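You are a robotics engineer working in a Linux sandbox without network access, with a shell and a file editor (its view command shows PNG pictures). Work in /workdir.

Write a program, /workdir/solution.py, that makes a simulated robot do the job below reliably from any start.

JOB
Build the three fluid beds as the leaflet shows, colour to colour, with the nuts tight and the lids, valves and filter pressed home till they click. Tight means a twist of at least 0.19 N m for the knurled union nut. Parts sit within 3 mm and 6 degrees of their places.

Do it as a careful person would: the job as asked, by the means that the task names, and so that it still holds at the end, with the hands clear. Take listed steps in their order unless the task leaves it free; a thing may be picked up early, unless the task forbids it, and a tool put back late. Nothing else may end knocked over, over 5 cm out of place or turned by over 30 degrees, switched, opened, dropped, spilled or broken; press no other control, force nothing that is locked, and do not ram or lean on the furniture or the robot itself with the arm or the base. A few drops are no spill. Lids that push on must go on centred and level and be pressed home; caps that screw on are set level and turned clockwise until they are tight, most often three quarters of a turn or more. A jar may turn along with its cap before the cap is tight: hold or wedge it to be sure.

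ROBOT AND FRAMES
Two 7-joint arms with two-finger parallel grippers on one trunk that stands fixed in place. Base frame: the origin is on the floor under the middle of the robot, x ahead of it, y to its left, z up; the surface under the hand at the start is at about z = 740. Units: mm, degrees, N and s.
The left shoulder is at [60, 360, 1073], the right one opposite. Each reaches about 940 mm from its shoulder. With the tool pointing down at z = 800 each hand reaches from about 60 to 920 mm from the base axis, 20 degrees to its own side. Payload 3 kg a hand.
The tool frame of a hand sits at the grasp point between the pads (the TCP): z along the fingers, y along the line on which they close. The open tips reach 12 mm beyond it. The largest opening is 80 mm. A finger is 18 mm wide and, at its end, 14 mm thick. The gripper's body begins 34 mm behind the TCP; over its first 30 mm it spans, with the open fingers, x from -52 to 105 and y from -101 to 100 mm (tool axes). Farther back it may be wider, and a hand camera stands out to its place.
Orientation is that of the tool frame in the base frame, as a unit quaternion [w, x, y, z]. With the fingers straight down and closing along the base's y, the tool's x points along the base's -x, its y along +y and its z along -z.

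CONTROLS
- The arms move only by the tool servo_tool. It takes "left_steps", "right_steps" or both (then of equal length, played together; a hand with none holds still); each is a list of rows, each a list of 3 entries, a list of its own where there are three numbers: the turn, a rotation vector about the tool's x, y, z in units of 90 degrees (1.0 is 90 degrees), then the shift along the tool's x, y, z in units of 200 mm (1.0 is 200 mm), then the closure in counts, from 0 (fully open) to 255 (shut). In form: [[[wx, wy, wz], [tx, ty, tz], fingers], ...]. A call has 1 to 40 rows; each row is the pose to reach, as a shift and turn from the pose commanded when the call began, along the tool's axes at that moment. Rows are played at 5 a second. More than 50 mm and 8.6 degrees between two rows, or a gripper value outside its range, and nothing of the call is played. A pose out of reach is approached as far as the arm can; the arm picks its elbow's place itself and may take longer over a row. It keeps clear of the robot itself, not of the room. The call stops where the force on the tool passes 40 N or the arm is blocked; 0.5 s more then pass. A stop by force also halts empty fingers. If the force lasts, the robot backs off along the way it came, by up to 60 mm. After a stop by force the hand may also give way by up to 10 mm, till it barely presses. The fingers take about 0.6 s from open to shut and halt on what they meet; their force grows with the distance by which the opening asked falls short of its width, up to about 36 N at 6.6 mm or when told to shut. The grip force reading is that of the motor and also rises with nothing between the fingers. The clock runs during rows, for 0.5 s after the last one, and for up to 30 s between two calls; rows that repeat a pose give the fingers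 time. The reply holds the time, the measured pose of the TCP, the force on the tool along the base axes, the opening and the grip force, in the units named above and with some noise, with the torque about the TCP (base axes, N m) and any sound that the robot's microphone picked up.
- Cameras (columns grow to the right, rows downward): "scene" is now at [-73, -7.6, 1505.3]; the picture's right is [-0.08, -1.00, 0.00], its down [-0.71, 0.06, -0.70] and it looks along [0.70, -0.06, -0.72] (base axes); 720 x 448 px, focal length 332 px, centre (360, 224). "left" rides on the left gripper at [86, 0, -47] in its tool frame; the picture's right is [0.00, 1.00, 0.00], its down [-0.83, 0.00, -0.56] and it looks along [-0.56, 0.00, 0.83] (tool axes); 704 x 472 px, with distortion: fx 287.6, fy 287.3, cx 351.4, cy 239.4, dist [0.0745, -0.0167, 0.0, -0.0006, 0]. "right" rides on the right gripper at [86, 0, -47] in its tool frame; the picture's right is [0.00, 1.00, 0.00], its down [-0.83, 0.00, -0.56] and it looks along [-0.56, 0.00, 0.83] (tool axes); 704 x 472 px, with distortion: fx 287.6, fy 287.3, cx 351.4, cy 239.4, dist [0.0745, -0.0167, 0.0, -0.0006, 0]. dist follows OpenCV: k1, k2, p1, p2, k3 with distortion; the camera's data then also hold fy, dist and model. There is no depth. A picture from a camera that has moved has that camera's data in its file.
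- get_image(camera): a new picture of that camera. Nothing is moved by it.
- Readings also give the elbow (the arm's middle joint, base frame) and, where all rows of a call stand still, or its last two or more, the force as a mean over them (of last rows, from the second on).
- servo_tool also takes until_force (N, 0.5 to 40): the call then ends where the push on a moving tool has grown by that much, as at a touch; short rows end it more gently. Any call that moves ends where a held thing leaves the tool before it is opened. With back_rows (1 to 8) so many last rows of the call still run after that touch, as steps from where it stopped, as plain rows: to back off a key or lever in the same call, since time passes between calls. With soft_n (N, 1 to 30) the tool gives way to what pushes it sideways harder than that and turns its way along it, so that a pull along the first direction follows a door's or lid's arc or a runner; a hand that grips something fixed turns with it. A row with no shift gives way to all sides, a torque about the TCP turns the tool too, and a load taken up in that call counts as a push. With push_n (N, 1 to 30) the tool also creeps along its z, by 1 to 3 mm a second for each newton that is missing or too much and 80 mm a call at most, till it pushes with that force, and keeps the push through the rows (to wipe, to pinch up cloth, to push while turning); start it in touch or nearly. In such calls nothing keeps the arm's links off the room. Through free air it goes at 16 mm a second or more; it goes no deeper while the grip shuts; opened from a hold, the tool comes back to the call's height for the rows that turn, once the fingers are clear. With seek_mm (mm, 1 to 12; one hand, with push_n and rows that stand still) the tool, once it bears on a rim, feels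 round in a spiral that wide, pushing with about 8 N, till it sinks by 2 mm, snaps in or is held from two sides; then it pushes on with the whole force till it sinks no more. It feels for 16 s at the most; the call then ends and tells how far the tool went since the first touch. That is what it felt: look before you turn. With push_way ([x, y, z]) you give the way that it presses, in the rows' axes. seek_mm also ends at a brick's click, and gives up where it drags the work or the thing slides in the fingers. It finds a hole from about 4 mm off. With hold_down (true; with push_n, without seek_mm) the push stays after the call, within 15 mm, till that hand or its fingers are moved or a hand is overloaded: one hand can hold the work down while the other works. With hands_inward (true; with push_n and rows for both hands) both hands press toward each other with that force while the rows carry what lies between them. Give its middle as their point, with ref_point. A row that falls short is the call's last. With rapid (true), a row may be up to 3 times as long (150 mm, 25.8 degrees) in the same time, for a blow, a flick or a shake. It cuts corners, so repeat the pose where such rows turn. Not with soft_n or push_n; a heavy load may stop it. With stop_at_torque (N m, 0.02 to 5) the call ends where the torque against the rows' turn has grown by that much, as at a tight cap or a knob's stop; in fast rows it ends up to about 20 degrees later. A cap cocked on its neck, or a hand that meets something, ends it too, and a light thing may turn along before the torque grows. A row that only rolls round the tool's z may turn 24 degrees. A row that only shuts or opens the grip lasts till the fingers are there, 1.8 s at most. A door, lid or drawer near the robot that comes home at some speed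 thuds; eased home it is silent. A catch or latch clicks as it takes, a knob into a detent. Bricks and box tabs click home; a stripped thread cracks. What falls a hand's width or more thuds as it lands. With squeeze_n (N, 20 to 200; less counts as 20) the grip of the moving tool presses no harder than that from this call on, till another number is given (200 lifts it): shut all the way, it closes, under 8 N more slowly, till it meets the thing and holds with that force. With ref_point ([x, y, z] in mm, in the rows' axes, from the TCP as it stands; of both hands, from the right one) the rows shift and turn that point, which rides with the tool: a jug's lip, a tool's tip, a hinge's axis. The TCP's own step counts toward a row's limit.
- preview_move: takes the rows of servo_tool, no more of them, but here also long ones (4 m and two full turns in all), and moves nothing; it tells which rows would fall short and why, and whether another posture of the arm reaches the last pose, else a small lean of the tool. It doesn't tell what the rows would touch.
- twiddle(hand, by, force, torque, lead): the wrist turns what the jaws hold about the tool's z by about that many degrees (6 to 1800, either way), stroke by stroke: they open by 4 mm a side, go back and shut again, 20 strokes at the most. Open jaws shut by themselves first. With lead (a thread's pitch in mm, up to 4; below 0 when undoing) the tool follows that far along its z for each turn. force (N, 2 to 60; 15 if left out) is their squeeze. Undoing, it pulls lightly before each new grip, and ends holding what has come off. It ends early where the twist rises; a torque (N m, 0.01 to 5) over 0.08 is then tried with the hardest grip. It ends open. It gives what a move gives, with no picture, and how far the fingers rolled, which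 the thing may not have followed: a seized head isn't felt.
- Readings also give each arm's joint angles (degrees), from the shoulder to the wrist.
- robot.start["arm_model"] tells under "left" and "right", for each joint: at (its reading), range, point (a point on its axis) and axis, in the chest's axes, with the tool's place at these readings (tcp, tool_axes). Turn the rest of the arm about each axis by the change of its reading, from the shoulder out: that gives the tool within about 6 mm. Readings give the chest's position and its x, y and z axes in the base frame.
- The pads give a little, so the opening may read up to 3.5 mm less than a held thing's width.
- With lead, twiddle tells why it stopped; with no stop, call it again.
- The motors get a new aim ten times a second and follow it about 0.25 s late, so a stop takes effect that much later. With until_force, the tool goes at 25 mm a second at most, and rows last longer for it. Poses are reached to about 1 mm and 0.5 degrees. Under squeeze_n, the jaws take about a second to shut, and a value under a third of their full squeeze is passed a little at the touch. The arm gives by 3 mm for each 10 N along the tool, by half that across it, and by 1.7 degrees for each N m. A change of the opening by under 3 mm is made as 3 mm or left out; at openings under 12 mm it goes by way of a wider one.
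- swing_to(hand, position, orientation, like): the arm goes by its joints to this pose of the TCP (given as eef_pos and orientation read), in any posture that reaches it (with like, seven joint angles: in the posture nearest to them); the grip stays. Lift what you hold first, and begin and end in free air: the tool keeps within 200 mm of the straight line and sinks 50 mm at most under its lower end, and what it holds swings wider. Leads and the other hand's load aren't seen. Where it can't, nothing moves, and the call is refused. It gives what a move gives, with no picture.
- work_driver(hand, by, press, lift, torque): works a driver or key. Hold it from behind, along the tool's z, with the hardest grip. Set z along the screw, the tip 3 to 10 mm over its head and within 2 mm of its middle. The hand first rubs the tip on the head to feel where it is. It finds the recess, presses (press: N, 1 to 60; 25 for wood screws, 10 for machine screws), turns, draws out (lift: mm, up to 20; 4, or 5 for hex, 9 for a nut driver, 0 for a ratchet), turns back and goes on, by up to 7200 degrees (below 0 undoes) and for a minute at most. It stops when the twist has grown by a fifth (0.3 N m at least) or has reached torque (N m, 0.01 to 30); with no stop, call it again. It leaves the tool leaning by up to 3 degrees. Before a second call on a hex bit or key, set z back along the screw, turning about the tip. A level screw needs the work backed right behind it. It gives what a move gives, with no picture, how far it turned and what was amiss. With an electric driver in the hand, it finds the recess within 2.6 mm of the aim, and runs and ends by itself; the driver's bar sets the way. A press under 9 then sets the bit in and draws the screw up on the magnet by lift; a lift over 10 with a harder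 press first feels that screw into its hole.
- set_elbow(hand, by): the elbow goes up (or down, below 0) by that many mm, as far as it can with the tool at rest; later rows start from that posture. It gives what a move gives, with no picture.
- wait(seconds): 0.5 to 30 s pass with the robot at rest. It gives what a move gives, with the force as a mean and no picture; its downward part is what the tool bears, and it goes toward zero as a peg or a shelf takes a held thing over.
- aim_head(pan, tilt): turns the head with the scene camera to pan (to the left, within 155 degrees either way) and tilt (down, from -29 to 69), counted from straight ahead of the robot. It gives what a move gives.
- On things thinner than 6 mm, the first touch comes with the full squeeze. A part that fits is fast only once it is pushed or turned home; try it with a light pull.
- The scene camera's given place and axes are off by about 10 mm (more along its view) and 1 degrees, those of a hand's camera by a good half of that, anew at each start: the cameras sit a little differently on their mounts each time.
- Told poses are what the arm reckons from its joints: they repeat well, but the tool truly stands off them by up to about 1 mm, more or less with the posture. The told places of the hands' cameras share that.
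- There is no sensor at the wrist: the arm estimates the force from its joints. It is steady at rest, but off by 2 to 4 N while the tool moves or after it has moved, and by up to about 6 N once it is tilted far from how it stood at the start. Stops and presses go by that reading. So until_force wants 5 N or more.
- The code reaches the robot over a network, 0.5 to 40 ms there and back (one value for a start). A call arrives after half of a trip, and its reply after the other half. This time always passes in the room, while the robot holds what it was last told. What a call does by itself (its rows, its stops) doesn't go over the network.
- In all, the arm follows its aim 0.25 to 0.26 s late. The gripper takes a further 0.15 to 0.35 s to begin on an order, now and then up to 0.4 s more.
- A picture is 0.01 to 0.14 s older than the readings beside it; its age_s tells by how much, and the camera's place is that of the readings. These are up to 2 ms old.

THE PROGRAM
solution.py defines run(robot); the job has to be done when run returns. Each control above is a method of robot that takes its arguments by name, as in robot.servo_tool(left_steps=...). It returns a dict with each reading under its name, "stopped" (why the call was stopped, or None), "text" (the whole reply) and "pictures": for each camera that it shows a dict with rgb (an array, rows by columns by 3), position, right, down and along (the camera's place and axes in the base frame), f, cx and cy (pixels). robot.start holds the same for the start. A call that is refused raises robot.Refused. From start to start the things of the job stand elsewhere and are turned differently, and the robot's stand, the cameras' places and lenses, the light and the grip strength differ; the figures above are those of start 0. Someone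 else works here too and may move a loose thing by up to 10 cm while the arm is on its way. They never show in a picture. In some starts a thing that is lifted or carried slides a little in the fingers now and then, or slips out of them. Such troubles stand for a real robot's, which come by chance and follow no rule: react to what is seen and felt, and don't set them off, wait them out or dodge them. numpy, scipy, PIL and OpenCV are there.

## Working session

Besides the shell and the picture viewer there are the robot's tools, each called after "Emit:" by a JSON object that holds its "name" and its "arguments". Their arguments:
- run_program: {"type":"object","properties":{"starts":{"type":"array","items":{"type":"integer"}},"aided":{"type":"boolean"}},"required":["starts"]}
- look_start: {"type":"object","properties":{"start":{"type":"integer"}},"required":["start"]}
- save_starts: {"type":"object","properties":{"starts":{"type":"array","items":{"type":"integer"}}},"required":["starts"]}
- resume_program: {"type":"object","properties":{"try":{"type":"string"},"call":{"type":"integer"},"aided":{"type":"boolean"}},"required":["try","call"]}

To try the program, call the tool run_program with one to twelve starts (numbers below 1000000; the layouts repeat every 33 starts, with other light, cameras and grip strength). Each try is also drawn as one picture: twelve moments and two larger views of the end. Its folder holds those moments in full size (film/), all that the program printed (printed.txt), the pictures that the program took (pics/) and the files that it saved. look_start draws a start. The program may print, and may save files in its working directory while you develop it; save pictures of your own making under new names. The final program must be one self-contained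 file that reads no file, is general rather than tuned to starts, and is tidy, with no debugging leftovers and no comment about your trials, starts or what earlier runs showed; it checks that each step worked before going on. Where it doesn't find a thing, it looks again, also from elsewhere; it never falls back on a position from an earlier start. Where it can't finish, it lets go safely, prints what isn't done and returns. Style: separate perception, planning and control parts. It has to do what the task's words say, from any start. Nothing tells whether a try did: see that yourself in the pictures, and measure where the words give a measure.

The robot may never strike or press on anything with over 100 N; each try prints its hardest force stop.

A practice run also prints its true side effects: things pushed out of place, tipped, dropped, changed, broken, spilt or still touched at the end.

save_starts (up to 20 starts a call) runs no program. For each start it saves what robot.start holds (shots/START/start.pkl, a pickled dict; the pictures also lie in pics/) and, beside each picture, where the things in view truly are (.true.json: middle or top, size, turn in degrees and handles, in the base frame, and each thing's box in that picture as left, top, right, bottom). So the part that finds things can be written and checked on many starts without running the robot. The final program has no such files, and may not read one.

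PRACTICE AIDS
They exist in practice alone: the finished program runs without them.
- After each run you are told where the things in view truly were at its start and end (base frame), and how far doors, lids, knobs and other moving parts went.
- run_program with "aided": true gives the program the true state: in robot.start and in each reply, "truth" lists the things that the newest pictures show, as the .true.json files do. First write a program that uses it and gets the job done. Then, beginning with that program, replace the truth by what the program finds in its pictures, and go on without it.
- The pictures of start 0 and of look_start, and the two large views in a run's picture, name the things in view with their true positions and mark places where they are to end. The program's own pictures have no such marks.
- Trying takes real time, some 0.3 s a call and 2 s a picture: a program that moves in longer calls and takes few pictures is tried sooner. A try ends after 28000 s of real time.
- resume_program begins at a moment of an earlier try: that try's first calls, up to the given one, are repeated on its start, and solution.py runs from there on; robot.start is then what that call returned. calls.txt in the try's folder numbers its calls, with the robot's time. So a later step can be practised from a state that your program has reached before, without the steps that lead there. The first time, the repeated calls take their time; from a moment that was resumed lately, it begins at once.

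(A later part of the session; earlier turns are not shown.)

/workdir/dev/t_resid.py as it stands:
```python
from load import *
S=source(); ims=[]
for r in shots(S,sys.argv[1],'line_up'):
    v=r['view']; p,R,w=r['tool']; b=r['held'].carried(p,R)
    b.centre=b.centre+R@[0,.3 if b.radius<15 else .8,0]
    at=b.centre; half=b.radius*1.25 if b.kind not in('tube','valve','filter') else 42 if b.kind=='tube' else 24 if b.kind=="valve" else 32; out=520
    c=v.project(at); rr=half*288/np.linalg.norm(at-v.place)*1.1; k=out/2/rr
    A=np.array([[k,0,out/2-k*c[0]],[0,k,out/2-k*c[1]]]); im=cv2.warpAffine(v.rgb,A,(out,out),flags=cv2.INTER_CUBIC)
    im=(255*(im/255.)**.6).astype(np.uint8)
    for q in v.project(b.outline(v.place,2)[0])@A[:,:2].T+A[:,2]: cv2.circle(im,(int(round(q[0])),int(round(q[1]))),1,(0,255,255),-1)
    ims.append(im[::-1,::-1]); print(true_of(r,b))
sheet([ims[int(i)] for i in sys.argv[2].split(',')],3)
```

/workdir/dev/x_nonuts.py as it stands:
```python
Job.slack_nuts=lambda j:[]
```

```bash
cd /workdir/dev; grep "inhand valve" ../runs/018_start6/log.txt | cut -c1-200; sed -i 's/b.centre=b.centre+R@\[0,.8,0\]/b.centre=b.centre+R@[0,.3 if b.radius<15 else .8,0]/; s/else 30; out=520/else 24 if b.kind=="valve" else 32; out=520/' t_resid.py; rm -f /tmp/m.png; python t_resid.py 018_start6 0,1,3,4,5,6 >/dev/null; sed -n '/ 491 /,/ 503 /p' ../runs/018_start6/log.txt | grep servo | cut -c1-75,130-330
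```

```text
 582    936      inhand valve [ 3.1 -0.  16.8] -> [-0.7  0.2 18.8] swing 2.2 tilt 2.0 true [564.0, 131.0, 802.0] tilt 1 err [3.1 0.9 0.2]
 683   1048    inhand valve [-0.7  0.2 18.8] -> [-0.7  0.1 18.1] swing 0.0 tilt 83.3 true [426.0, 115.0, 773.0] tilt 84 err [ 0.8  0.6 -2.6]
 702   1074      inhand valve [ 3.7  0.  16.7] -> [ 3.2 -0.1 17.5] swing 0.4 tilt 0.2 true [562.0, 130.0, 801.0] tilt 0 err [ 1.6 -0.1  0.6]
 806   1191    inhand valve [ 3.2 -0.1 17.5] -> [ 5.5  0.4 16.8] swing 0.2 tilt 83.1 true [427.0, 137.0, 773.0] tilt 86 err [ 0.2 -0.2 -0.2]
 827   1220      inhand valve [ 2.7 -0.  17.3] -> [ 0.6  0.4 17.2] swing 1.0 tilt 1.1 true [563.0, 130.0, 804.0] tilt 2 err [ 1.3  0.8 -0.1]
 920   1326    inhand valve [ 0.6  0.4 17.2] -> [ 0.6 -0.2 16.4] swing 0.3 tilt 82.8 true [427.0, 115.0, 772.0] tilt 82 err [ 0.2  0.1 -1. ]
 939   1352      inhand valve [ 3.5 -0.  16.8] -> [ 2.8  0.7 17.3] swing 0.4 tilt 0.4 true [563.0, 131.0, 802.0] tilt 0 err [1.1 0.1 0.6]
 492    812       . servo l 4 [626.1 129.3 874.8] F [0.  0.4 1.1] Mz -0.08 
 493    814       . servo l 3 [627.2 129.4 873.6] F [0.3 0.5 2.5] Mz -0.06 
 494    815       . servo l 3 [626.3 129.1 874.8] F [ 0.  -0.1  1. ] Mz 0.0
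 495    816       . servo l 3 [626.4 129.1 874.8] F [ 0.  -0.1  1.1] Mz 0.0
 496    817       . servo l 3 [626.5 129.2 874.6] F [0.2 0.1 2. ] Mz 0.05 w
 497    820       . servo l 10 until_f [627.1 129.  859.3] F [-0.9  1.2  5.
 498    821       . servo l 3 [627.7 129.3 859.3] F [-2.7  2.6 14. ] Mz -0.
 499    822       . servo l 3 [627.8 129.4 858. ] F [-3.9  3.5 19.8] Mz -0.
 500    823       . servo l 2 [627.3 129.2 858.5] F [ 0.7 -0.2  2.8] Mz -0.
 501    823       . servo l 1 [627.4 129.2 858.5] F [ 0.4 -0.5  2.8] Mz -0.
 502    825       . servo l 2 [627.4 129.2 858.5] F [ 0.6 -0.3  2.4] Mz -0.
 503    826       . servo l 2 [626.9 129.8 881.2] F [ 0.4  0.9 -0.4] Mz 0.0
```

View /tmp/m.png

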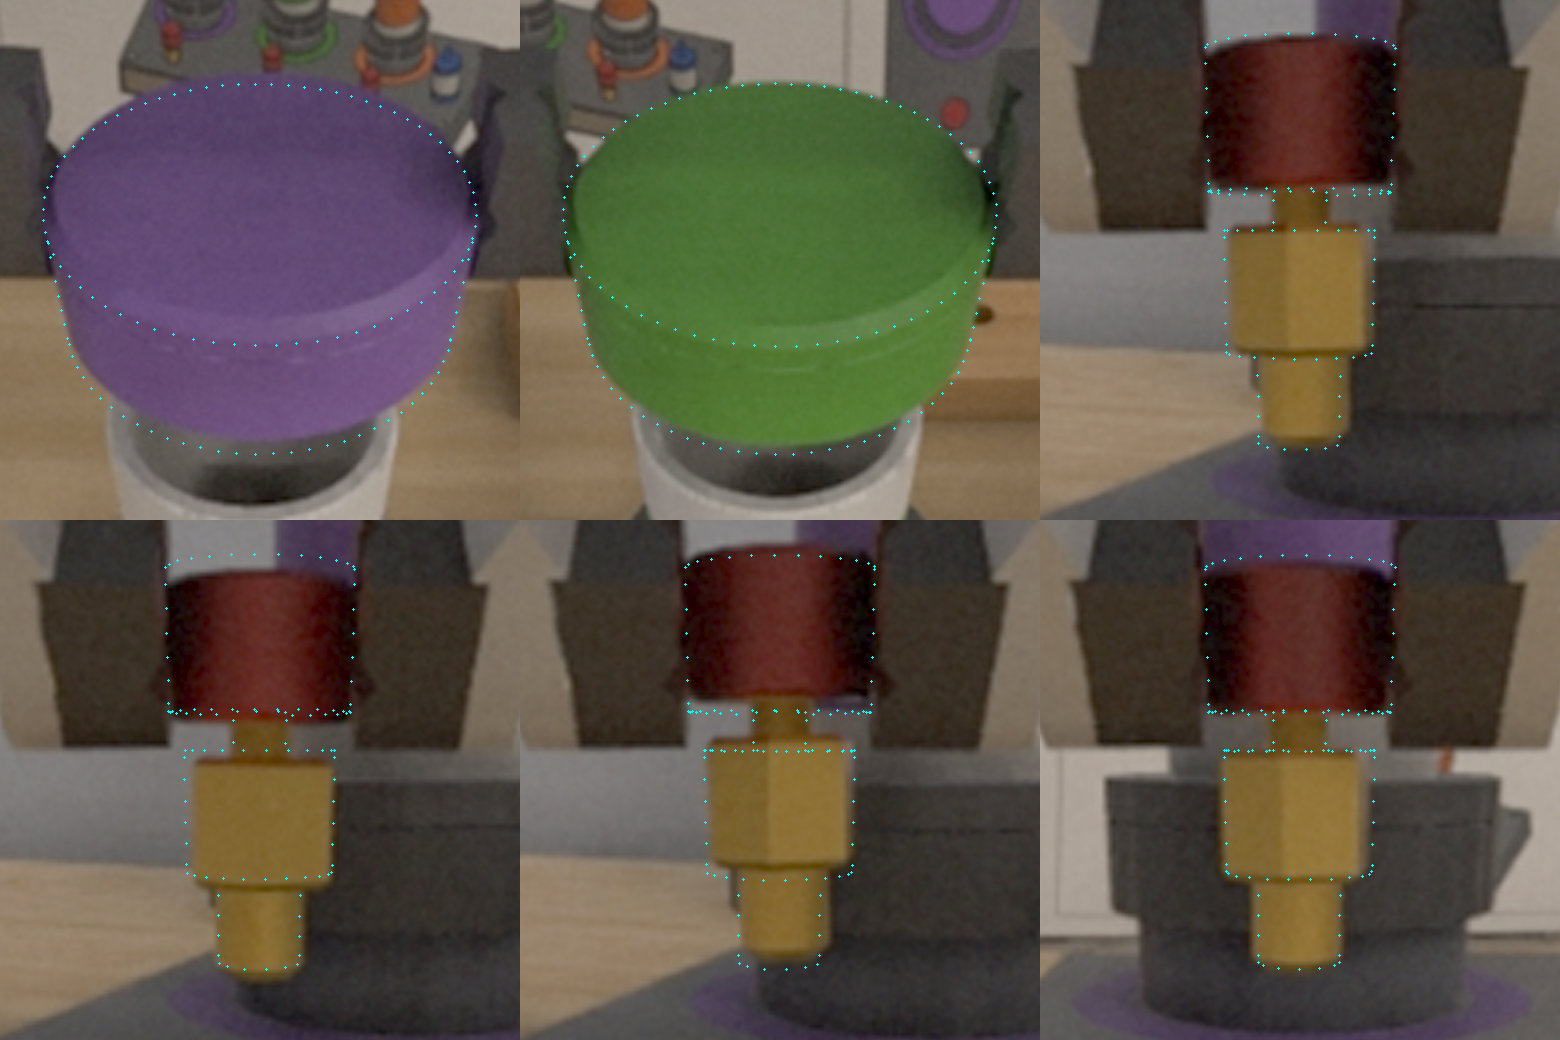

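```bash
cd /workdir/runs; awk '$1>582' 018_start6/log.txt | grep -E "until_f|lined" | sed 's/.*until_f//; s/Mz.*STOP stopped in//; s/(left.*//; s/Mz.*//; s/F \[[^]]*\]//' | tr -d '\n' | sed 's/  */ /g; s/lined/\nlined/g'; echo; tail -42 011_start2/printed.txt | cut -c1-150; tail -22 011_start2/solution.py | cut -c1-250; grep -n -A12 "def creep" 011_start2/solution.py | cut -c1-220
```

```text
 [552.6 125.5 800.7] row 4 [553.2 125.9 800.9] row 4 [551.4 126.2 800.7] row 4 [552.3 126.7 800.6] row 4 [552.8 124.5 800.7] row 3 [555. 126.6 800.3] row 4 [551.1 125.4 800.5] row 5 [553.6 126.6 797.8] row 6 [551.9 126.7 800.8] row 4 [551.6 124.5 800.5] row 4 [553.5 124.5 800.2] row 5 [555. 126.3 796.9] row 6 [550. 125.6 800.3] row 5 [552.5 127.7 800.4] row 5 [553.3 124.5 800.3] row 5 [437.5 121.7 761.3] [441.3 120.6 756.1] 702 1074 
lined aim [563.5 129.9 776.8] nominal [563.5 129.9 777.2] depth 8.7 [555.8 126.7 799.7] row 5 [556.9 127.4 799.4] row 5 [555.1 127.4 802.1] row 4 [555.8 127.8 799.3] row 5 [555.7 126.4 798.7] row 6 [557.7 127.5 802. ] row 3 [554.1 127.3 802.3] row 4 [557.1 127.6 799.4] row 5 [554.8 128.5 802. ] row 4 [554.6 126.8 802.1] row 4 [556.5 126.8 799. ] row 5 [557.5 127.3 799.1] row 5 [553.4 127.4 801.9] row 4 [556.1 129.5 801.9] row 4 [555.9 125.8 801.8] row 5 [426. 118.9 756.2] [429.4 121.3 756.9] 827 1220 
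lined aim [563.4 130. 776.9] nominal [563.5 129.9 777.2] depth 8.7 [554.8 127.1 797.7] row 5 [554.6 126.3 797.6] row 5 [553.9 126.2 796.8] row 6 [554.4 126.9 797.6] row 5 [554.5 126.8 797.4] row 5 [555.7 126.4 797.4] row 5 [553.1 126.4 800.1] row 5 [555.3 126.7 796.6] row 6 [553.4 127.3 800. ] row 3 [553.3 125.5 800. ] row 4 [554.9 126.3 796.1] row 7 [556.8 126.3 800. ] row 4 [551.6 127. 799.9] row 4 [554.6 127.1 797. ] row 6 [554.8 124.6 799.5] row 5 [437.6 121.5 759.9] [440.5 123.9 757.8] 939 1352 
lined aim [563.4 130. 776.9] nominal [563.5 129.9 777.2] depth 8.7 [555.3 129.3 798.7] row 5 [555.8 129.4 798.4] row 5 [554.4 129.2 799.2] row 5 [555.1 129.9 798.9] row 5 [554.9 129.2 798.9] row 6 [556.3 129.4 798.4] row 5 [553.6 129.7 801.4] row 4 [556.2 129.6 798.8] row 6 [555.1 129.7 798.8] row 5 [554.8 129.2 798.7] row 5 [556. 129.1 798.1] row 5 [557.4 128.7 801.1] row 4 [553.2 128.8 801.1] row 4 [555.6 130.7 801.2] row 4 [555.5 128.5 800.9] row 5 
0.24 0.02 0.82 0.75 0.88 0.74 0.59 0.17 0.17 0.39 0.61 0.44 0.53 0.56 0.66 0.66      nut [627.0, 85.0, 792.0] -139.0 0 [782.0, 801.0]
median resid 0.4104263199581436 60
[770.01 149.75]
gripped [769.8 149.7 759.4] F [-0.3  1.8 -0.6] M [-0.11 -0.15  0.05] w 45.8 39.8 
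lifted [770.  150.2 899.4] F [-0.8  0.9 -1.6] M [-0.08 -0.18  0.04] w 45.8 39.7 
 c [627.   86.6 872.1] F [-2.3  0.3 -1.4] M [-0.12 -0.27  0.1 ] w 45.8 40.2 
 c [627.2  86.6 869.5] F [-0.7  1.4  0. ] M [-0.15 -0.08  0.12] w 45.8 39.8 
 c [627.3  86.  868.6] F [-1.6  1.1  2.6] M [-0.23 -0.08  0.11] w 45.8 39.8 
 c [627.1  86.1 865.5] F [-1.6  1.5  0.8] M [-0.18 -0.24  0.15] w 45.8 39.5 
 c [627.2  86.1 863.7] F [-0.1  0.5 -0.3] M [-0.05 -0.1   0.16] w 45.8 39.9 
 c [627.2  86.1 861.5] F [-0.5  0.9 -0.3] M [-0.14  0.    0.19] w 45.8 39.9 
 c [627.3  85.9 860.7] F [-1.8  0.3  1.6] M [-0.08 -0.12  0.22] w 45.8 40.3 
 c [627.4  85.7 860.6] F [-2.2  0.6  4.5] M [-0.08 -0.11  0.23] w 45.8 39.9 
 c [627.3  85.7 860.5] F [-1.9  0.6  8. ] M [-0.09 -0.12  0.22] w 45.8 40.2 
 c [627.6  85.4 860.4] F [-2.   2.2 11.9] M [-0.22  0.06  0.24] w 45.8 39.8 
 c [627.7  85.4 860. ] F [-3.5  3.2 15.3] M [-0.23  0.06  0.25] w 45.8 39.7 
 c [627.3  85.3 859.4] F [-4.6  3.3 19. ] M [-0.08  0.11  0.18] w 45.8 40.1  heard: snap
     lid [628.0, 85.0, 847.0] -72.0 0 [840.0, 855.0]
median resid 0.5945385718636125 108
[742.62 269.43] -14.718287279277941
gripped [753.8 267.  753.8] F [-0.4 -0.1 -1.2] M [-0.07 -0.11  0.05] w 16.8 39.9 
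lifted [753.8 266.7 829.9] F [-1.2  0.4 -0.4] M [-0.1  -0.13 -0.07] w 16.8 39.7 
median resid 0.37604405273632274 107
[408.42 329.26] -1.2349858657056823
gripped [422.9 328.9 756.5] F [1.1 1.7 0.6] M [0.1  0.16 0.26] w 16.6 40.3 
lifted [423.6 328.8 830.8] F [ 1.3  2.4 -3.6] M [0.02 0.33 0.12] w 16.6 40.1 
    alve [408.0, 329.0, 822.0] -85.0 84 [808.0, 837.0]
[ 70.35  40.3  -31.33 136.34  23.78 -18.62  25.57]
    alve [563.0, 85.0, 788.0] -45.0 1 [770.0, 807.0]
 c [556.2  85.2 803. ] F [-1.3  0.8 -0.9] M [-0.24 -0.14  0.03] w 16.6 40.4 
 c [556.2  85.2 801.4] F [0.4 0.3 1.3] M [-0.11 -0.12  0.17] w 16.6 40.7 
 c [556.1  85.2 800.4] F [-1.3  1.3  3.6] M [-0.28 -0.13  0.13] w 16.6 39.8 
 c [556.1  85.3 799.8] F [-3.   1.1  6.8] M [-0.27 -0.22  0.18] w 16.6 39.8 
 c [556.   85.3 799.4] F [-3.7  1.9  9. ] M [-0.34 -0.23  0.13] w 16.6 40.0 
 c [555.9  85.2 798.5] F [-3.8  1.2 11.2] M [-0.21 -0.22  0.2 ] w 16.6 39.6 
 c [556.3  85.3 797.8] F [-3.8  1.6 14.1] M [-0.17 -0.21  0.22] w 16.6 39.8 
 c [556.4  85.4 797.1] F [-2.9  1.1 18.3] M [-0.1  -0.13  0.24] w 16.3 40.0 
 c [556.5  85.4 793.4] F [-1.2  1.2 14.2] M [-0.28 -0.47  0.13] w 16.6 39.9  heard: snap
 c [556.5  85.4 792.9] F [-2.9  1.9 18.3] M [-0.22 -0.51  0.1 ] w 16.3 40.1 
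 c [556.4  85.4 792.9] F [-3.2  1.9 20.5] M [-0.18 -0.52  0.12] w 16.3 39.9 
    alve [563.0, 85.0, 777.0] -45.0 1 [759.0, 795.0]
def run(robot):
    A=Arm(robot,'left'); c=sock(0)
    K=Kin(pickle.load(open('/workdir/shots/2/start.pkl','rb')),'left')
    def pose(psi,z,u0=3,ph=50):
        R=tool_rot(psi,ph); return np.r_[c[:2],z]+rot(Z,psi)@[-u0,0,0]-R@[-9,0,12],R
    A.exact(*pose(8,794),astep=4); A.jaws(0)
    for a in np.arange(7,-9,-1.):
        A.move(*pose(a,794),hold=2); m=A.moment[2]+np.cross(A.p-c,A.force)[2]/1000; print(round(m,2),*A.extra(),end=' ')
    A.jaws(70); tr(A,c,['nut']); A.move(A.p+[-40,0,30]); A.move(A.p+[0,0,90])
    swing(A,[700,230,950],DOWN,[12,30,0,90,0,60,12])
    A.move([770,149,820]); A.pic()
    p=meas.fit([OUT[-1]],lambda p,pc:[meas.circ([*p['c'],755],23.2,40,-100,100),meas.circ([*p['c'],740],23.2,20,120,240)],dict(cam,c=np.array([770,149.])),['c'],[5,3,2]); print(p['c'])
    pick(A,[*p['c'],760],tool_rot(0),62,up=900)
    A.move([*c[:2],900]); A.exact([*c[:2],874],step=15); A.pic(); creep(A,850,2,30); A.jaws(62); tr(A,c,['lid']); A.move(A.p+Z*60)
    A.move([742,269,920]); A.move([770,269,820],hold=2); v,az=lying(A,[742,269],-6)
    k=v+12*axis(dict(az=az,el=6.5)); pick(A,[*k[:2],754],tool_rot(az),28,up=830)
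    A.move([420,330,830],DOWN); A.move([420,330,765]); A.exact([420,330,754],step=5); A.jaws(35); A.move([430,330,815],hold=2); v,az=lying(A,[408,330],0)
    a=axis(dict(az=az,el=6.5)); k=v+12*a; R=tool_rot(az,-47); p=np.r_[k[:2],741.5]-R@[-9,0,12]
    pick(A,p,R,35,up=830); tr(A,k,['valve']); tip=R.T@(v-17.5*a-p)
    h=c+rot(Z,.32)@[-64,0,0]; R=tool_rot(0,90-47-6.5); p=h-R@tip; q=K.best(p,R,[40,40,-20,100,0,20,30]); print(q)
    A.move([450,300,930]); swing(A,p+[-20,0,110],R,q); A.move(p+Z*30); A.exact(p+Z*4,step=10); tr(A,h,['valve']); creep(A,p[2]-18,2,30); tr(A,h,['valve'])
    save()
61:def creep(A,z,dz=1.,fmax=8):
62-    f0=A.force[2]
63-    while A.p[2]>z+.01:
64-        A.move(A.p-Z*min(dz,A.p[2]-z),hold=1); A.say(' c')
65-        if A.force[2]-f0>fmax: break
66-def look(A,c,pitch=-20,h=75):
67-    A.move([*A.p[:2],max(c[2]+h,A.p[2])]); A.move(c+[55,0,h],tool_rot(0,pitch),hold=1); A.pic('look')
68-    for t in A.shot['truth']:
69-        if np.hypot(*(np.array(t['centre'])-c)[:2])<25: print({k:v for k,v in t.items() if k not in('box','size')})
70-import numpy as np, pickle
71-from scipy.spatial.transform import Rotation as Rot
72-class Kin:
73-    def __init__(s,start,side):
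```

```bash
cd /workdir; ls dev dev/src runs; wc -l dev/src/*.py
```

```text
dev:
__pycache__
ba0.py
bak
base0.py
build.sh
cam0.py
ed.py
kin0.py
lint.py
load.py
meas.py
mont.py
order.txt
par2.pkl
src
survey_run.py
t_bench.py
t_check.py
t_det.py
t_dims.py
t_held.py
t_nut.py
t_plan.py
t_resid.py
t_show.py
x_nonuts.py

dev/src:
a_head.py
b2_colour.py
b_view.py
c_body.py
d_manifold.py
e_parts.py
f_reach.py
g_plan.py
h_arm.py
i_job.py
zz_debug.py

runs:
002_start0
003_start0
004_start2
005_start2
006_start2
007_start2
008_start2
009_start2
010_start2
011_start2
012_start0
012_start1
013_start10
013_start3
013_start4
013_start5
013_start6
013_start7
013_start8
013_start9
014_start6
015_start6
016_start6
017_start6
018_start6
   146 dev/src/a_head.py
    52 dev/src/b2_colour.py
   122 dev/src/b_view.py
   132 dev/src/c_body.py
   180 dev/src/d_manifold.py
   357 dev/src/e_parts.py
    92 dev/src/f_reach.py
   339 dev/src/g_plan.py
   139 dev/src/h_arm.py
   412 dev/src/i_job.py
   114 dev/src/zz_debug.py
  2085 total
```

```bash
cd /workdir/dev; cat src/a_head.py src/c_body.py src/b_view.py
```

```text
"""Builds the three fluid beds of the leaflet with a two-armed robot.

The file has five parts: the kit's measures, perception (pictures to poses), planning (reach,
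clearance, grasps, free spots), control (arm and jaws) and the job itself.
Units are mm, degrees and N; poses are in the base frame unless a name says otherwise.
"""
import re
from collections import Counter
from contextlib import suppress
from dataclasses import dataclass, field, replace
from functools import lru_cache, partial
from itertools import permutations, product

import cv2
import numpy as np
from scipy.ndimage import binary_opening, distance_transform_edt, gaussian_filter1d, maximum_filter
from scipy.spatial.transform import Rotation

# ======================================================================================
# The kit
# ======================================================================================

TABLE_Z = 740.0
BED_COLOURS = ("purple", "green", "orange")

# Manifold frame: origin on the plate's top under the middle socket, x away from the labels.
PLATE_X, PLATE_Y, PLATE_HEIGHT = (-84.2, 40.2), (-179.8, 140.0), 28.0
SOCKET_Y = (95.0, 0.0, -95.0)
SOCKET_HEIGHT, COLLAR_RADIUS = 23.4, 35.9
VALVE_HOLES = [np.array([-64.0, y, 0.0]) for y in SOCKET_Y]
FILTER_HOLE = np.array([-34.0, -158.0, 0.0])
HOLES = [(hole, 4.6) for hole in VALVE_HOLES] + [(FILTER_HOLE, 6.1)]

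# The wooden valve rack; its frame lies in the middle of its top.
RACK_X, RACK_Y, RACK_HEIGHT = (-26.5, 26.5), (-103.0, 103.0), 18.0
RACK_HOLE_Y = (77.5, 27.5, -22.5, -77.5)

# Every part is a stack of hollow cylinders along its axis, which points up when it is fitted:
# (from, to, inner radius, outer radius, colour). "own" stands for the colour of its bed.
SHAPES = {
    "disc": [(-5, 5, 0, 22.3, "cream")],
    "ring": [(-4, 4, 17.2, 22.4, "black")],
    "tube": [(-31, -27.5, 17, 22.4, "white"), (-27.5, -9, 17, 20.05, "white"),
             (-9, 17.5, 17, 20.05, "own"), (17.5, 31, 17, 20.05, "white")],
    "nut": [(-9.5, 6, 25.8, 29.5, "grey"), (6, 9.5, 20.7, 29.5, "grey")],
    "lid": [(-7.5, 3.5, 20.3, 23.4, "own"), (3.5, 7.5, 0, 23.4, "own")],
    "valve": [(-17.7, -8.7, 0, 4.1, "brass"), (-8.7, 2.6, 0, 7.2, "brass"),
              (2.6, 6, 0, 2.5, "brass"), (6, 18, 0, 8.6, "red")],
    "filter": [(-27.7, -18, 0, 5.8, "blue"), (-18, -10, 0, 12.8, "blue"), (-10, 8, 0, 12.2, "white"),
               (8, 14.8, 0, 12.8, "blue"), (14.8, 27.7, 0, 3.2, "blue")],
    "socket": [(-SOCKET_HEIGHT, 0, 22.9, 25.6, "grey")],
}
BEVELS = {"disc": 1.2, "ring": 1.3, "tube": 0.6, "nut": 0.6}
KEY_COLOUR = {"disc": "cream", "ring": "black", "tube": "own", "nut": "grey", "lid": "own",
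              "valve": "red", "filter": "blue"}
STUB_LENGTH = 9.3
LYING_SLOPE = {"valve": 6.5, "tube": -2.4}

# The leaflet's steps in their order. For each part, the height of its middle over the plate when it
# is home, and when it first meets the mouth that takes it.
HEIGHTS = {"disc": (8.0, 28.4), "ring": (17.0, 27.4), "tube": (52.0, 54.4), "nut": (23.7, 92.5),
           "lid": (79.5, 90.5), "valve": (9.0, 17.7), "filter": (18.0, 27.7)}
NUT_PITCH, NUT_TRAVEL = 3.0, 9.0
# The hand can't follow these parts all the way: it lets them go with its TCP at this height over the plate.
RELEASE_HEIGHT = {"disc": 36.2, "ring": 36.2, "nut": 52.0}

UP = np.array([0.0, 0.0, 1.0])


class Trouble(Exception):
    """A step did not work; it may be tried again."""


def unit(v):
    v = np.asarray(v, float)
    return v / np.maximum(np.linalg.norm(v, axis=-1, keepdims=True), 1e-9)


def turn(axis, degrees):
    return Rotation.from_rotvec(unit(axis) * np.radians(degrees)).as_matrix()


def heading(v):
    return float(np.degrees(np.arctan2(v[1], v[0])))


def direction(azimuth, elevation=0.0):
    a, e = np.radians([azimuth, elevation])
    return np.array([np.cos(a) * np.cos(e), np.sin(a) * np.cos(e), np.sin(e)])


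def wrap(degrees):
    return (degrees + 180.0) % 360.0 - 180.0


def angle_between(a, b):
    return float(np.degrees(np.arccos(np.clip(np.dot(a, b), -1, 1))))


def flat_distance(a, b):
    return float(np.hypot(a[0] - b[0], a[1] - b[1]))


def at_height(point, z):
    return np.array([point[0], point[1], z], float)


def grid_points(xs, ys, zs):
    return np.array(list(product(xs, ys, zs)), float)


def corner_distance(a, b):
    """Signed distance to a solid, from the distances beyond two of its faces that meet squarely."""
    return np.hypot(np.maximum(a, 0), np.maximum(b, 0)) + np.minimum(np.maximum(a, b), 0)


@dataclass
class Frame:
    """A level frame, such as the manifold's."""
    origin: np.ndarray
    yaw: float

    def to_base(self, points):
        return np.asarray(points, float) @ turn(UP, self.yaw).T + self.origin

    def from_base(self, points):
        return (np.asarray(points, float) - self.origin) @ turn(UP, self.yaw)


@dataclass(eq=False)
class Block:
    """A box on the table, with its frame on its top."""
    frame: Frame
    x: tuple
    y: tuple

    def beyond(self, points):
        """How far points lie outside it, seen from above."""
        local = self.frame.from_base(points)
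        dx, dy = (np.abs(local[..., i] - np.mean(ends)) - np.ptp(ends) / 2
                  for i, ends in enumerate((self.x, self.y)))
        return corner_distance(dx, dy)

    def distance(self, points):
        return corner_distance(self.beyond(points), points[..., 2] - self.frame.origin[2])

@dataclass(eq=False)
class Body:
    """A part and its pose."""
    kind: str
    centre: np.ndarray
    axis: np.ndarray = field(default_factory=UP.copy)
    colour: str = ""

    def __str__(self):
        return f"{self.colour} {self.kind}".strip()

    @property
    def layers(self):
        return SHAPES[self.kind]

    @property
    def radius(self):
        return max(layer[3] for layer in self.layers)

    @property
    def tilt(self):
        return angle_between(self.axis, UP)

    @property
    def top(self):
        return self.centre[2] + self.extent(UP)

    @property
    def foot(self):
        return self.centre[2] - self.extent(-UP)

    def paint(self, colour):
        return self.colour if colour == "own" else colour

    def extent(self, way):
        """How far it reaches from its centre in this direction."""
        along = float(way @ self.axis)
        across = np.sqrt(max(1 - along ** 2, 0))
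        return max(max(start * along, end * along) + outer * across for start, end, _, outer, _ in self.layers)

    def resting_on(self, floor):
        return replace(self, centre=at_height(self.centre, floor + self.extent(-UP)))

    def carried(self, position, rotation):
        """From the frame of a tool at this pose to the base frame."""
        return replace(self, centre=rotation @ self.centre + position, axis=rotation @ self.axis)

    def held_by(self, position, rotation):
        return self.carried(-rotation.T @ position, rotation.T)

    def girth(self, start, end):
        return 2 * max(layer[3] for layer in self.layers if layer[1] > start and layer[0] < end)

    def rim_points(self):
        u, v = self.across()
        outward = circle(np.zeros(3), 1.0, 12)[0][:, :2] @ np.array([u, v])
        return np.vstack([self.centre + along * self.axis + layer[3] * outward
                          for layer in self.layers for along in layer[:2]])

    def across(self):
        first = unit(np.cross(self.axis, np.eye(3)[np.abs(self.axis).argmin()]))
        return first, np.cross(self.axis, first)

    def distance(self, points):
        """Signed distance of points to the part, with its bore taken as filled."""
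        local = points - self.centre
        along = local @ self.axis
        radial = np.sqrt(np.maximum((local ** 2).sum(-1) - along ** 2, 0))
        return np.min([corner_distance(radial - outer, np.maximum(start - along, along - end))
                       for start, end, _, outer, _ in self.layers], 0)

    def hits(self, eye, rays):
        """For each ray, how far it goes to the part (inf if it misses) and the layer met (-1 in the bore)."""
        local = eye - self.centre
        height, climb = local @ self.axis, rays @ self.axis + 1e-9
        square = np.maximum(1 - climb ** 2, 1e-9)
        nearest = (height * climb - rays @ local) / square
        miss = local @ local - height ** 2 - square * nearest ** 2
        depth, layer = np.full(climb.shape, np.inf), np.full(climb.shape, -1)
        for index, (start, end, inner, outer, _) in enumerate(self.layers):
            ends = (start - height) / climb, (end - height) / climb
            wall, bore = (np.sqrt(np.maximum(r ** 2 - miss, 0) / square) for r in (outer - 0.05, inner))
            enter = np.maximum(np.minimum(*ends), nearest - wall)
            in_bore = np.abs(enter - nearest) < bore
            enter = np.where(in_bore, nearest + bore, enter)
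            first = (enter < np.minimum(np.maximum(*ends), nearest + wall)) & (enter < depth)
            depth, layer = np.where(first, enter, depth), np.where(first, np.where(in_bore, -1, index), layer)
        return depth, layer

    def hides(self, points, eye):
        return self.hits(eye, unit(points - eye))[0] < np.linalg.norm(points - eye, axis=-1) - 0.8

    def outline(self, eye, spacing=2.0):
        """Points on the edges that show from the eye, and the edges' directions there."""
        u, v = self.across()
        bevel, first, last = BEVELS.get(self.kind, 0.0), self.layers[0], self.layers[-1]
        rims = {(first[0], first[2], 0), (first[0], first[3], bevel), (last[1], last[2], 0), (last[1], last[3], bevel)}
        rims |= {(below[1], layer[3], 0) for below, above in zip(self.layers, self.layers[1:])
                 if below[3:] != above[3:] for layer in (below, above)}
        points, tangents, insets = [], [], []
        for along, radius, inset in sorted(rims):
            angles = np.linspace(0, 2 * np.pi, int(2 * np.pi * radius / spacing), endpoint=False)[:, None]
            outward = np.cos(angles) * u + np.sin(angles) * v
            points.append(self.centre + along * self.axis + radius * outward)
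            tangents.append(np.cross(self.axis, outward))
            sight = eye - points[-1]
            steep = np.abs(sight @ self.axis) > np.abs((sight * outward).sum(1))
            insets.append(inset * np.where(steep[:, None], np.sign(along) * self.axis, outward))
        sideways = np.cross(self.axis, eye - self.centre)
        away = np.linalg.norm(sideways)
        for start, end, _, radius, _ in self.layers:
            if away > radius + 1:
                share = radius / away
                spine = self.centre + np.arange(start + 0.7, end - 0.5, spacing)[:, None] * self.axis
                for side in (1, -1):
                    outward = side * np.sqrt(1 - share ** 2) * sideways + share * np.cross(sideways, self.axis)
                    points.append(spine + share * outward)
                    tangents.append(np.tile(self.axis, (len(spine), 1)))
                    insets.append(np.zeros_like(spine))
        points, tangents, insets = np.vstack(points), np.vstack(tangents), np.vstack(insets)
        shown = ~self.hides(points, eye)
        return (points - insets)[shown], tangents[shown]


def plan_seats(colours):
    """Every part in its finished place, in the manifold's frame and the leaflet's order."""
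    seats = []
    for kind, (home, _) in HEIGHTS.items():
        places = {"valve": VALVE_HOLES, "filter": [FILTER_HOLE]}.get(kind, [(0, y) for y in SOCKET_Y])
        seats += [Body(kind, at_height(place, home), colour=colour if KEY_COLOUR[kind] == "own" else "")
                  for place, colour in zip(places, colours)]
    return seats
# ======================================================================================
# Perception: pictures
# ======================================================================================

# A hand camera's place in the tool frame, and a line of sight that is well clear of the fingers.
CAMERA_PLACE, CAMERA_SIGHT = np.array([86.0, 0.0, -47.0]), direction(180, 67)
# Outline of a finger in the tool frame: (z, half width, inner side, outer side) from its pad.
FINGER_SECTIONS = [(12, 9, 0, 14), (-5, 9, 0, 15), (-24, 10.5, 13, 26), (-34, 10.5, 13, 26)]


class View:
    """One picture with its camera. `mount` corrects the told camera pose, in the camera's axes."""

    def __init__(self, picture, mount=np.zeros(6), tool=None):
        self.rgb = np.ascontiguousarray(picture["rgb"])
        self.focal = np.array([picture["f"], picture.get("fy", picture["f"])], float)
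        self.middle = np.array([picture["cx"], picture["cy"]], float)
        self.dist = np.array(picture.get("dist", np.zeros(5)), float)
        self.told_place = np.array(picture["position"], float)
        self.told_axes = np.column_stack([picture[k] for k in ("right", "down", "along")])
        self.tool = tool
        self.cache = {}
        self.remount(mount)

    def remount(self, mount):
        self.place = self.told_place + self.told_axes @ mount[:3]
        self.axes = self.told_axes @ Rotation.from_rotvec(mount[3:]).as_matrix()
        self.clear = np.zeros(self.rgb.shape[:2], np.uint8)
        self.clear[4:-4, 4:-4] = 1
        if self.tool is not None:
            self._mask_fingers(*self.tool)

    def _mask_fingers(self, tcp, rotation, width):
        for side in (1, -1):
            sections = [[[x * (half + 1.5), side * (width / 2 + y), z + 1.5 * (z > 0)]
                         for x in (1, -1) for y in (inner - 2.5, outer + 2)]
                        for z, half, inner, outer in FINGER_SECTIONS]
            for lower, upper in zip(sections, sections[1:]):
                corners = self.project(np.array(lower + upper) @ rotation.T + tcp)
                cv2.fillConvexPoly(self.clear, cv2.convexHull(corners.astype(np.int32)), 0)

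    def project(self, points):
        local = (np.asarray(points, float) - self.place) @ self.axes
        depth = np.maximum(local[..., 2], 1.0)
        x, y = local[..., 0] / depth, local[..., 1] / depth
        k1, k2, p1, p2, k3 = self.dist
        r2 = np.minimum(x * x + y * y, 3.0)
        gain = 1 + r2 * (k1 + r2 * (k2 + r2 * k3))
        x, y = np.clip(x, -9, 9), np.clip(y, -9, 9)
        bent = np.stack([x * gain + 2 * p1 * x * y + p2 * (r2 + 2 * x * x),
                         y * gain + p1 * (r2 + 2 * y * y) + 2 * p2 * x * y], -1)
        return bent * self.focal + self.middle

    def ground(self, pixels, z):
        """Where the rays through these pixels meet the level z."""
        bent = ((np.asarray(pixels, float) - self.middle) / self.focal).reshape(-1, 1, 2)
        flat = cv2.undistortPoints(bent, np.eye(3), self.dist).reshape(-1, 2)
        rays = np.column_stack([flat, np.ones(len(flat))]) @ self.axes.T
        return self.place + rays * ((z - self.place[2]) / np.minimum(rays[:, 2:], -1e-3))

    def lookup(self, image, pixels):
        """Nearest-pixel values of an image of this view's size."""
        column = np.clip(np.rint(pixels[..., 0]).astype(int), 0, image.shape[1] - 1)
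        row = np.clip(np.rint(pixels[..., 1]).astype(int), 0, image.shape[0] - 1)
        return image[row, column]

    def sees(self, points):
        return self.lookup(self.clear, self.project(points)) > 0

    @property
    def tone(self):
        """The picture with its blacks raised, so that ratios in it aren't ruled by grain."""
        if "tone" not in self.cache:
            level = max(float(np.median(self.rgb[::8, ::8].max(-1))), 40.0)
            self.cache["tone"] = self.rgb.astype(np.float32) + np.float32(0.25 * level)
        return self.cache["tone"]

    def normals(self, points, tangents):
        pixels = self.project(points)
        along = unit(self.project(points + 0.1 * tangents) - pixels)
        return pixels, np.stack([along[..., 1], -along[..., 0]], -1)

    def find_edges(self, points, tangents, reach):
        """Looks across each outline point for the picture's edge.

        Gives its offset in pixels, the change of the point's own offset for each mm that it
        moves, and how clear the edge is, from 0 (there is none) to 1.
        """
        pixels, normals = self.normals(points, tangents)
        steps = np.arange(-reach - 2, reach + 2.01, 0.5)
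        probe = (pixels[:, None] + normals[:, None] * steps[:, None]).astype(np.float32)
        profile = cv2.remap(self.tone, probe[..., 0], probe[..., 1], cv2.INTER_CUBIC,
                            borderMode=cv2.BORDER_REPLICATE)
        profile /= profile.mean(1, keepdims=True)
        slope = 2 * np.linalg.norm(gaussian_filter1d(profile, 1.4, axis=1, order=1), axis=2)[:, 3:-3]
        steps = steps[4:-4]
        before, here, after = slope[:, :-2], slope[:, 1:-1], slope[:, 2:]
        merit = here * (here >= before) * (here >= after) * np.exp(-0.5 * (steps / reach) ** 2)
        best = np.arange(len(points)), merit.argmax(1)
        curve = np.minimum(before[best] - 2 * here[best] + after[best], -1e-9)
        offset = steps[best[1]] + np.clip(0.25 * (before[best] - after[best]) / curve, -0.5, 0.5)
        gain = np.stack([((self.project(points + 0.1 * e) - pixels) * normals).sum(1) * 10
                         for e in np.eye(3)], 1)
        return offset, gain, np.minimum(merit[best] / 0.2, 1) * (merit[best] > 0.025) * self.lookup(self.clear, pixels)


def robust_step(rows, offsets, scale, prior_weight, prior_offset):
    """One least-squares step that ignores stray edges and leans on a prior."""
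    step = np.zeros(rows.shape[1])
    for width in (3 * scale, 2 * scale, scale, scale):
        weights = 1 / (1 + ((offsets - rows @ step) / width) ** 2) ** 2
        step = np.linalg.solve(rows.T @ (rows * weights[:, None]) + np.diag(prior_weight),
                               rows.T @ (offsets * weights) + prior_weight * prior_offset)
    return step


def circle(centre, radius, count):
    angles = np.linspace(0, 2 * np.pi, count, endpoint=False)
    outward = np.column_stack([np.cos(angles), np.sin(angles), np.zeros(count)])
    return centre + radius * outward, np.cross(UP, outward)
```

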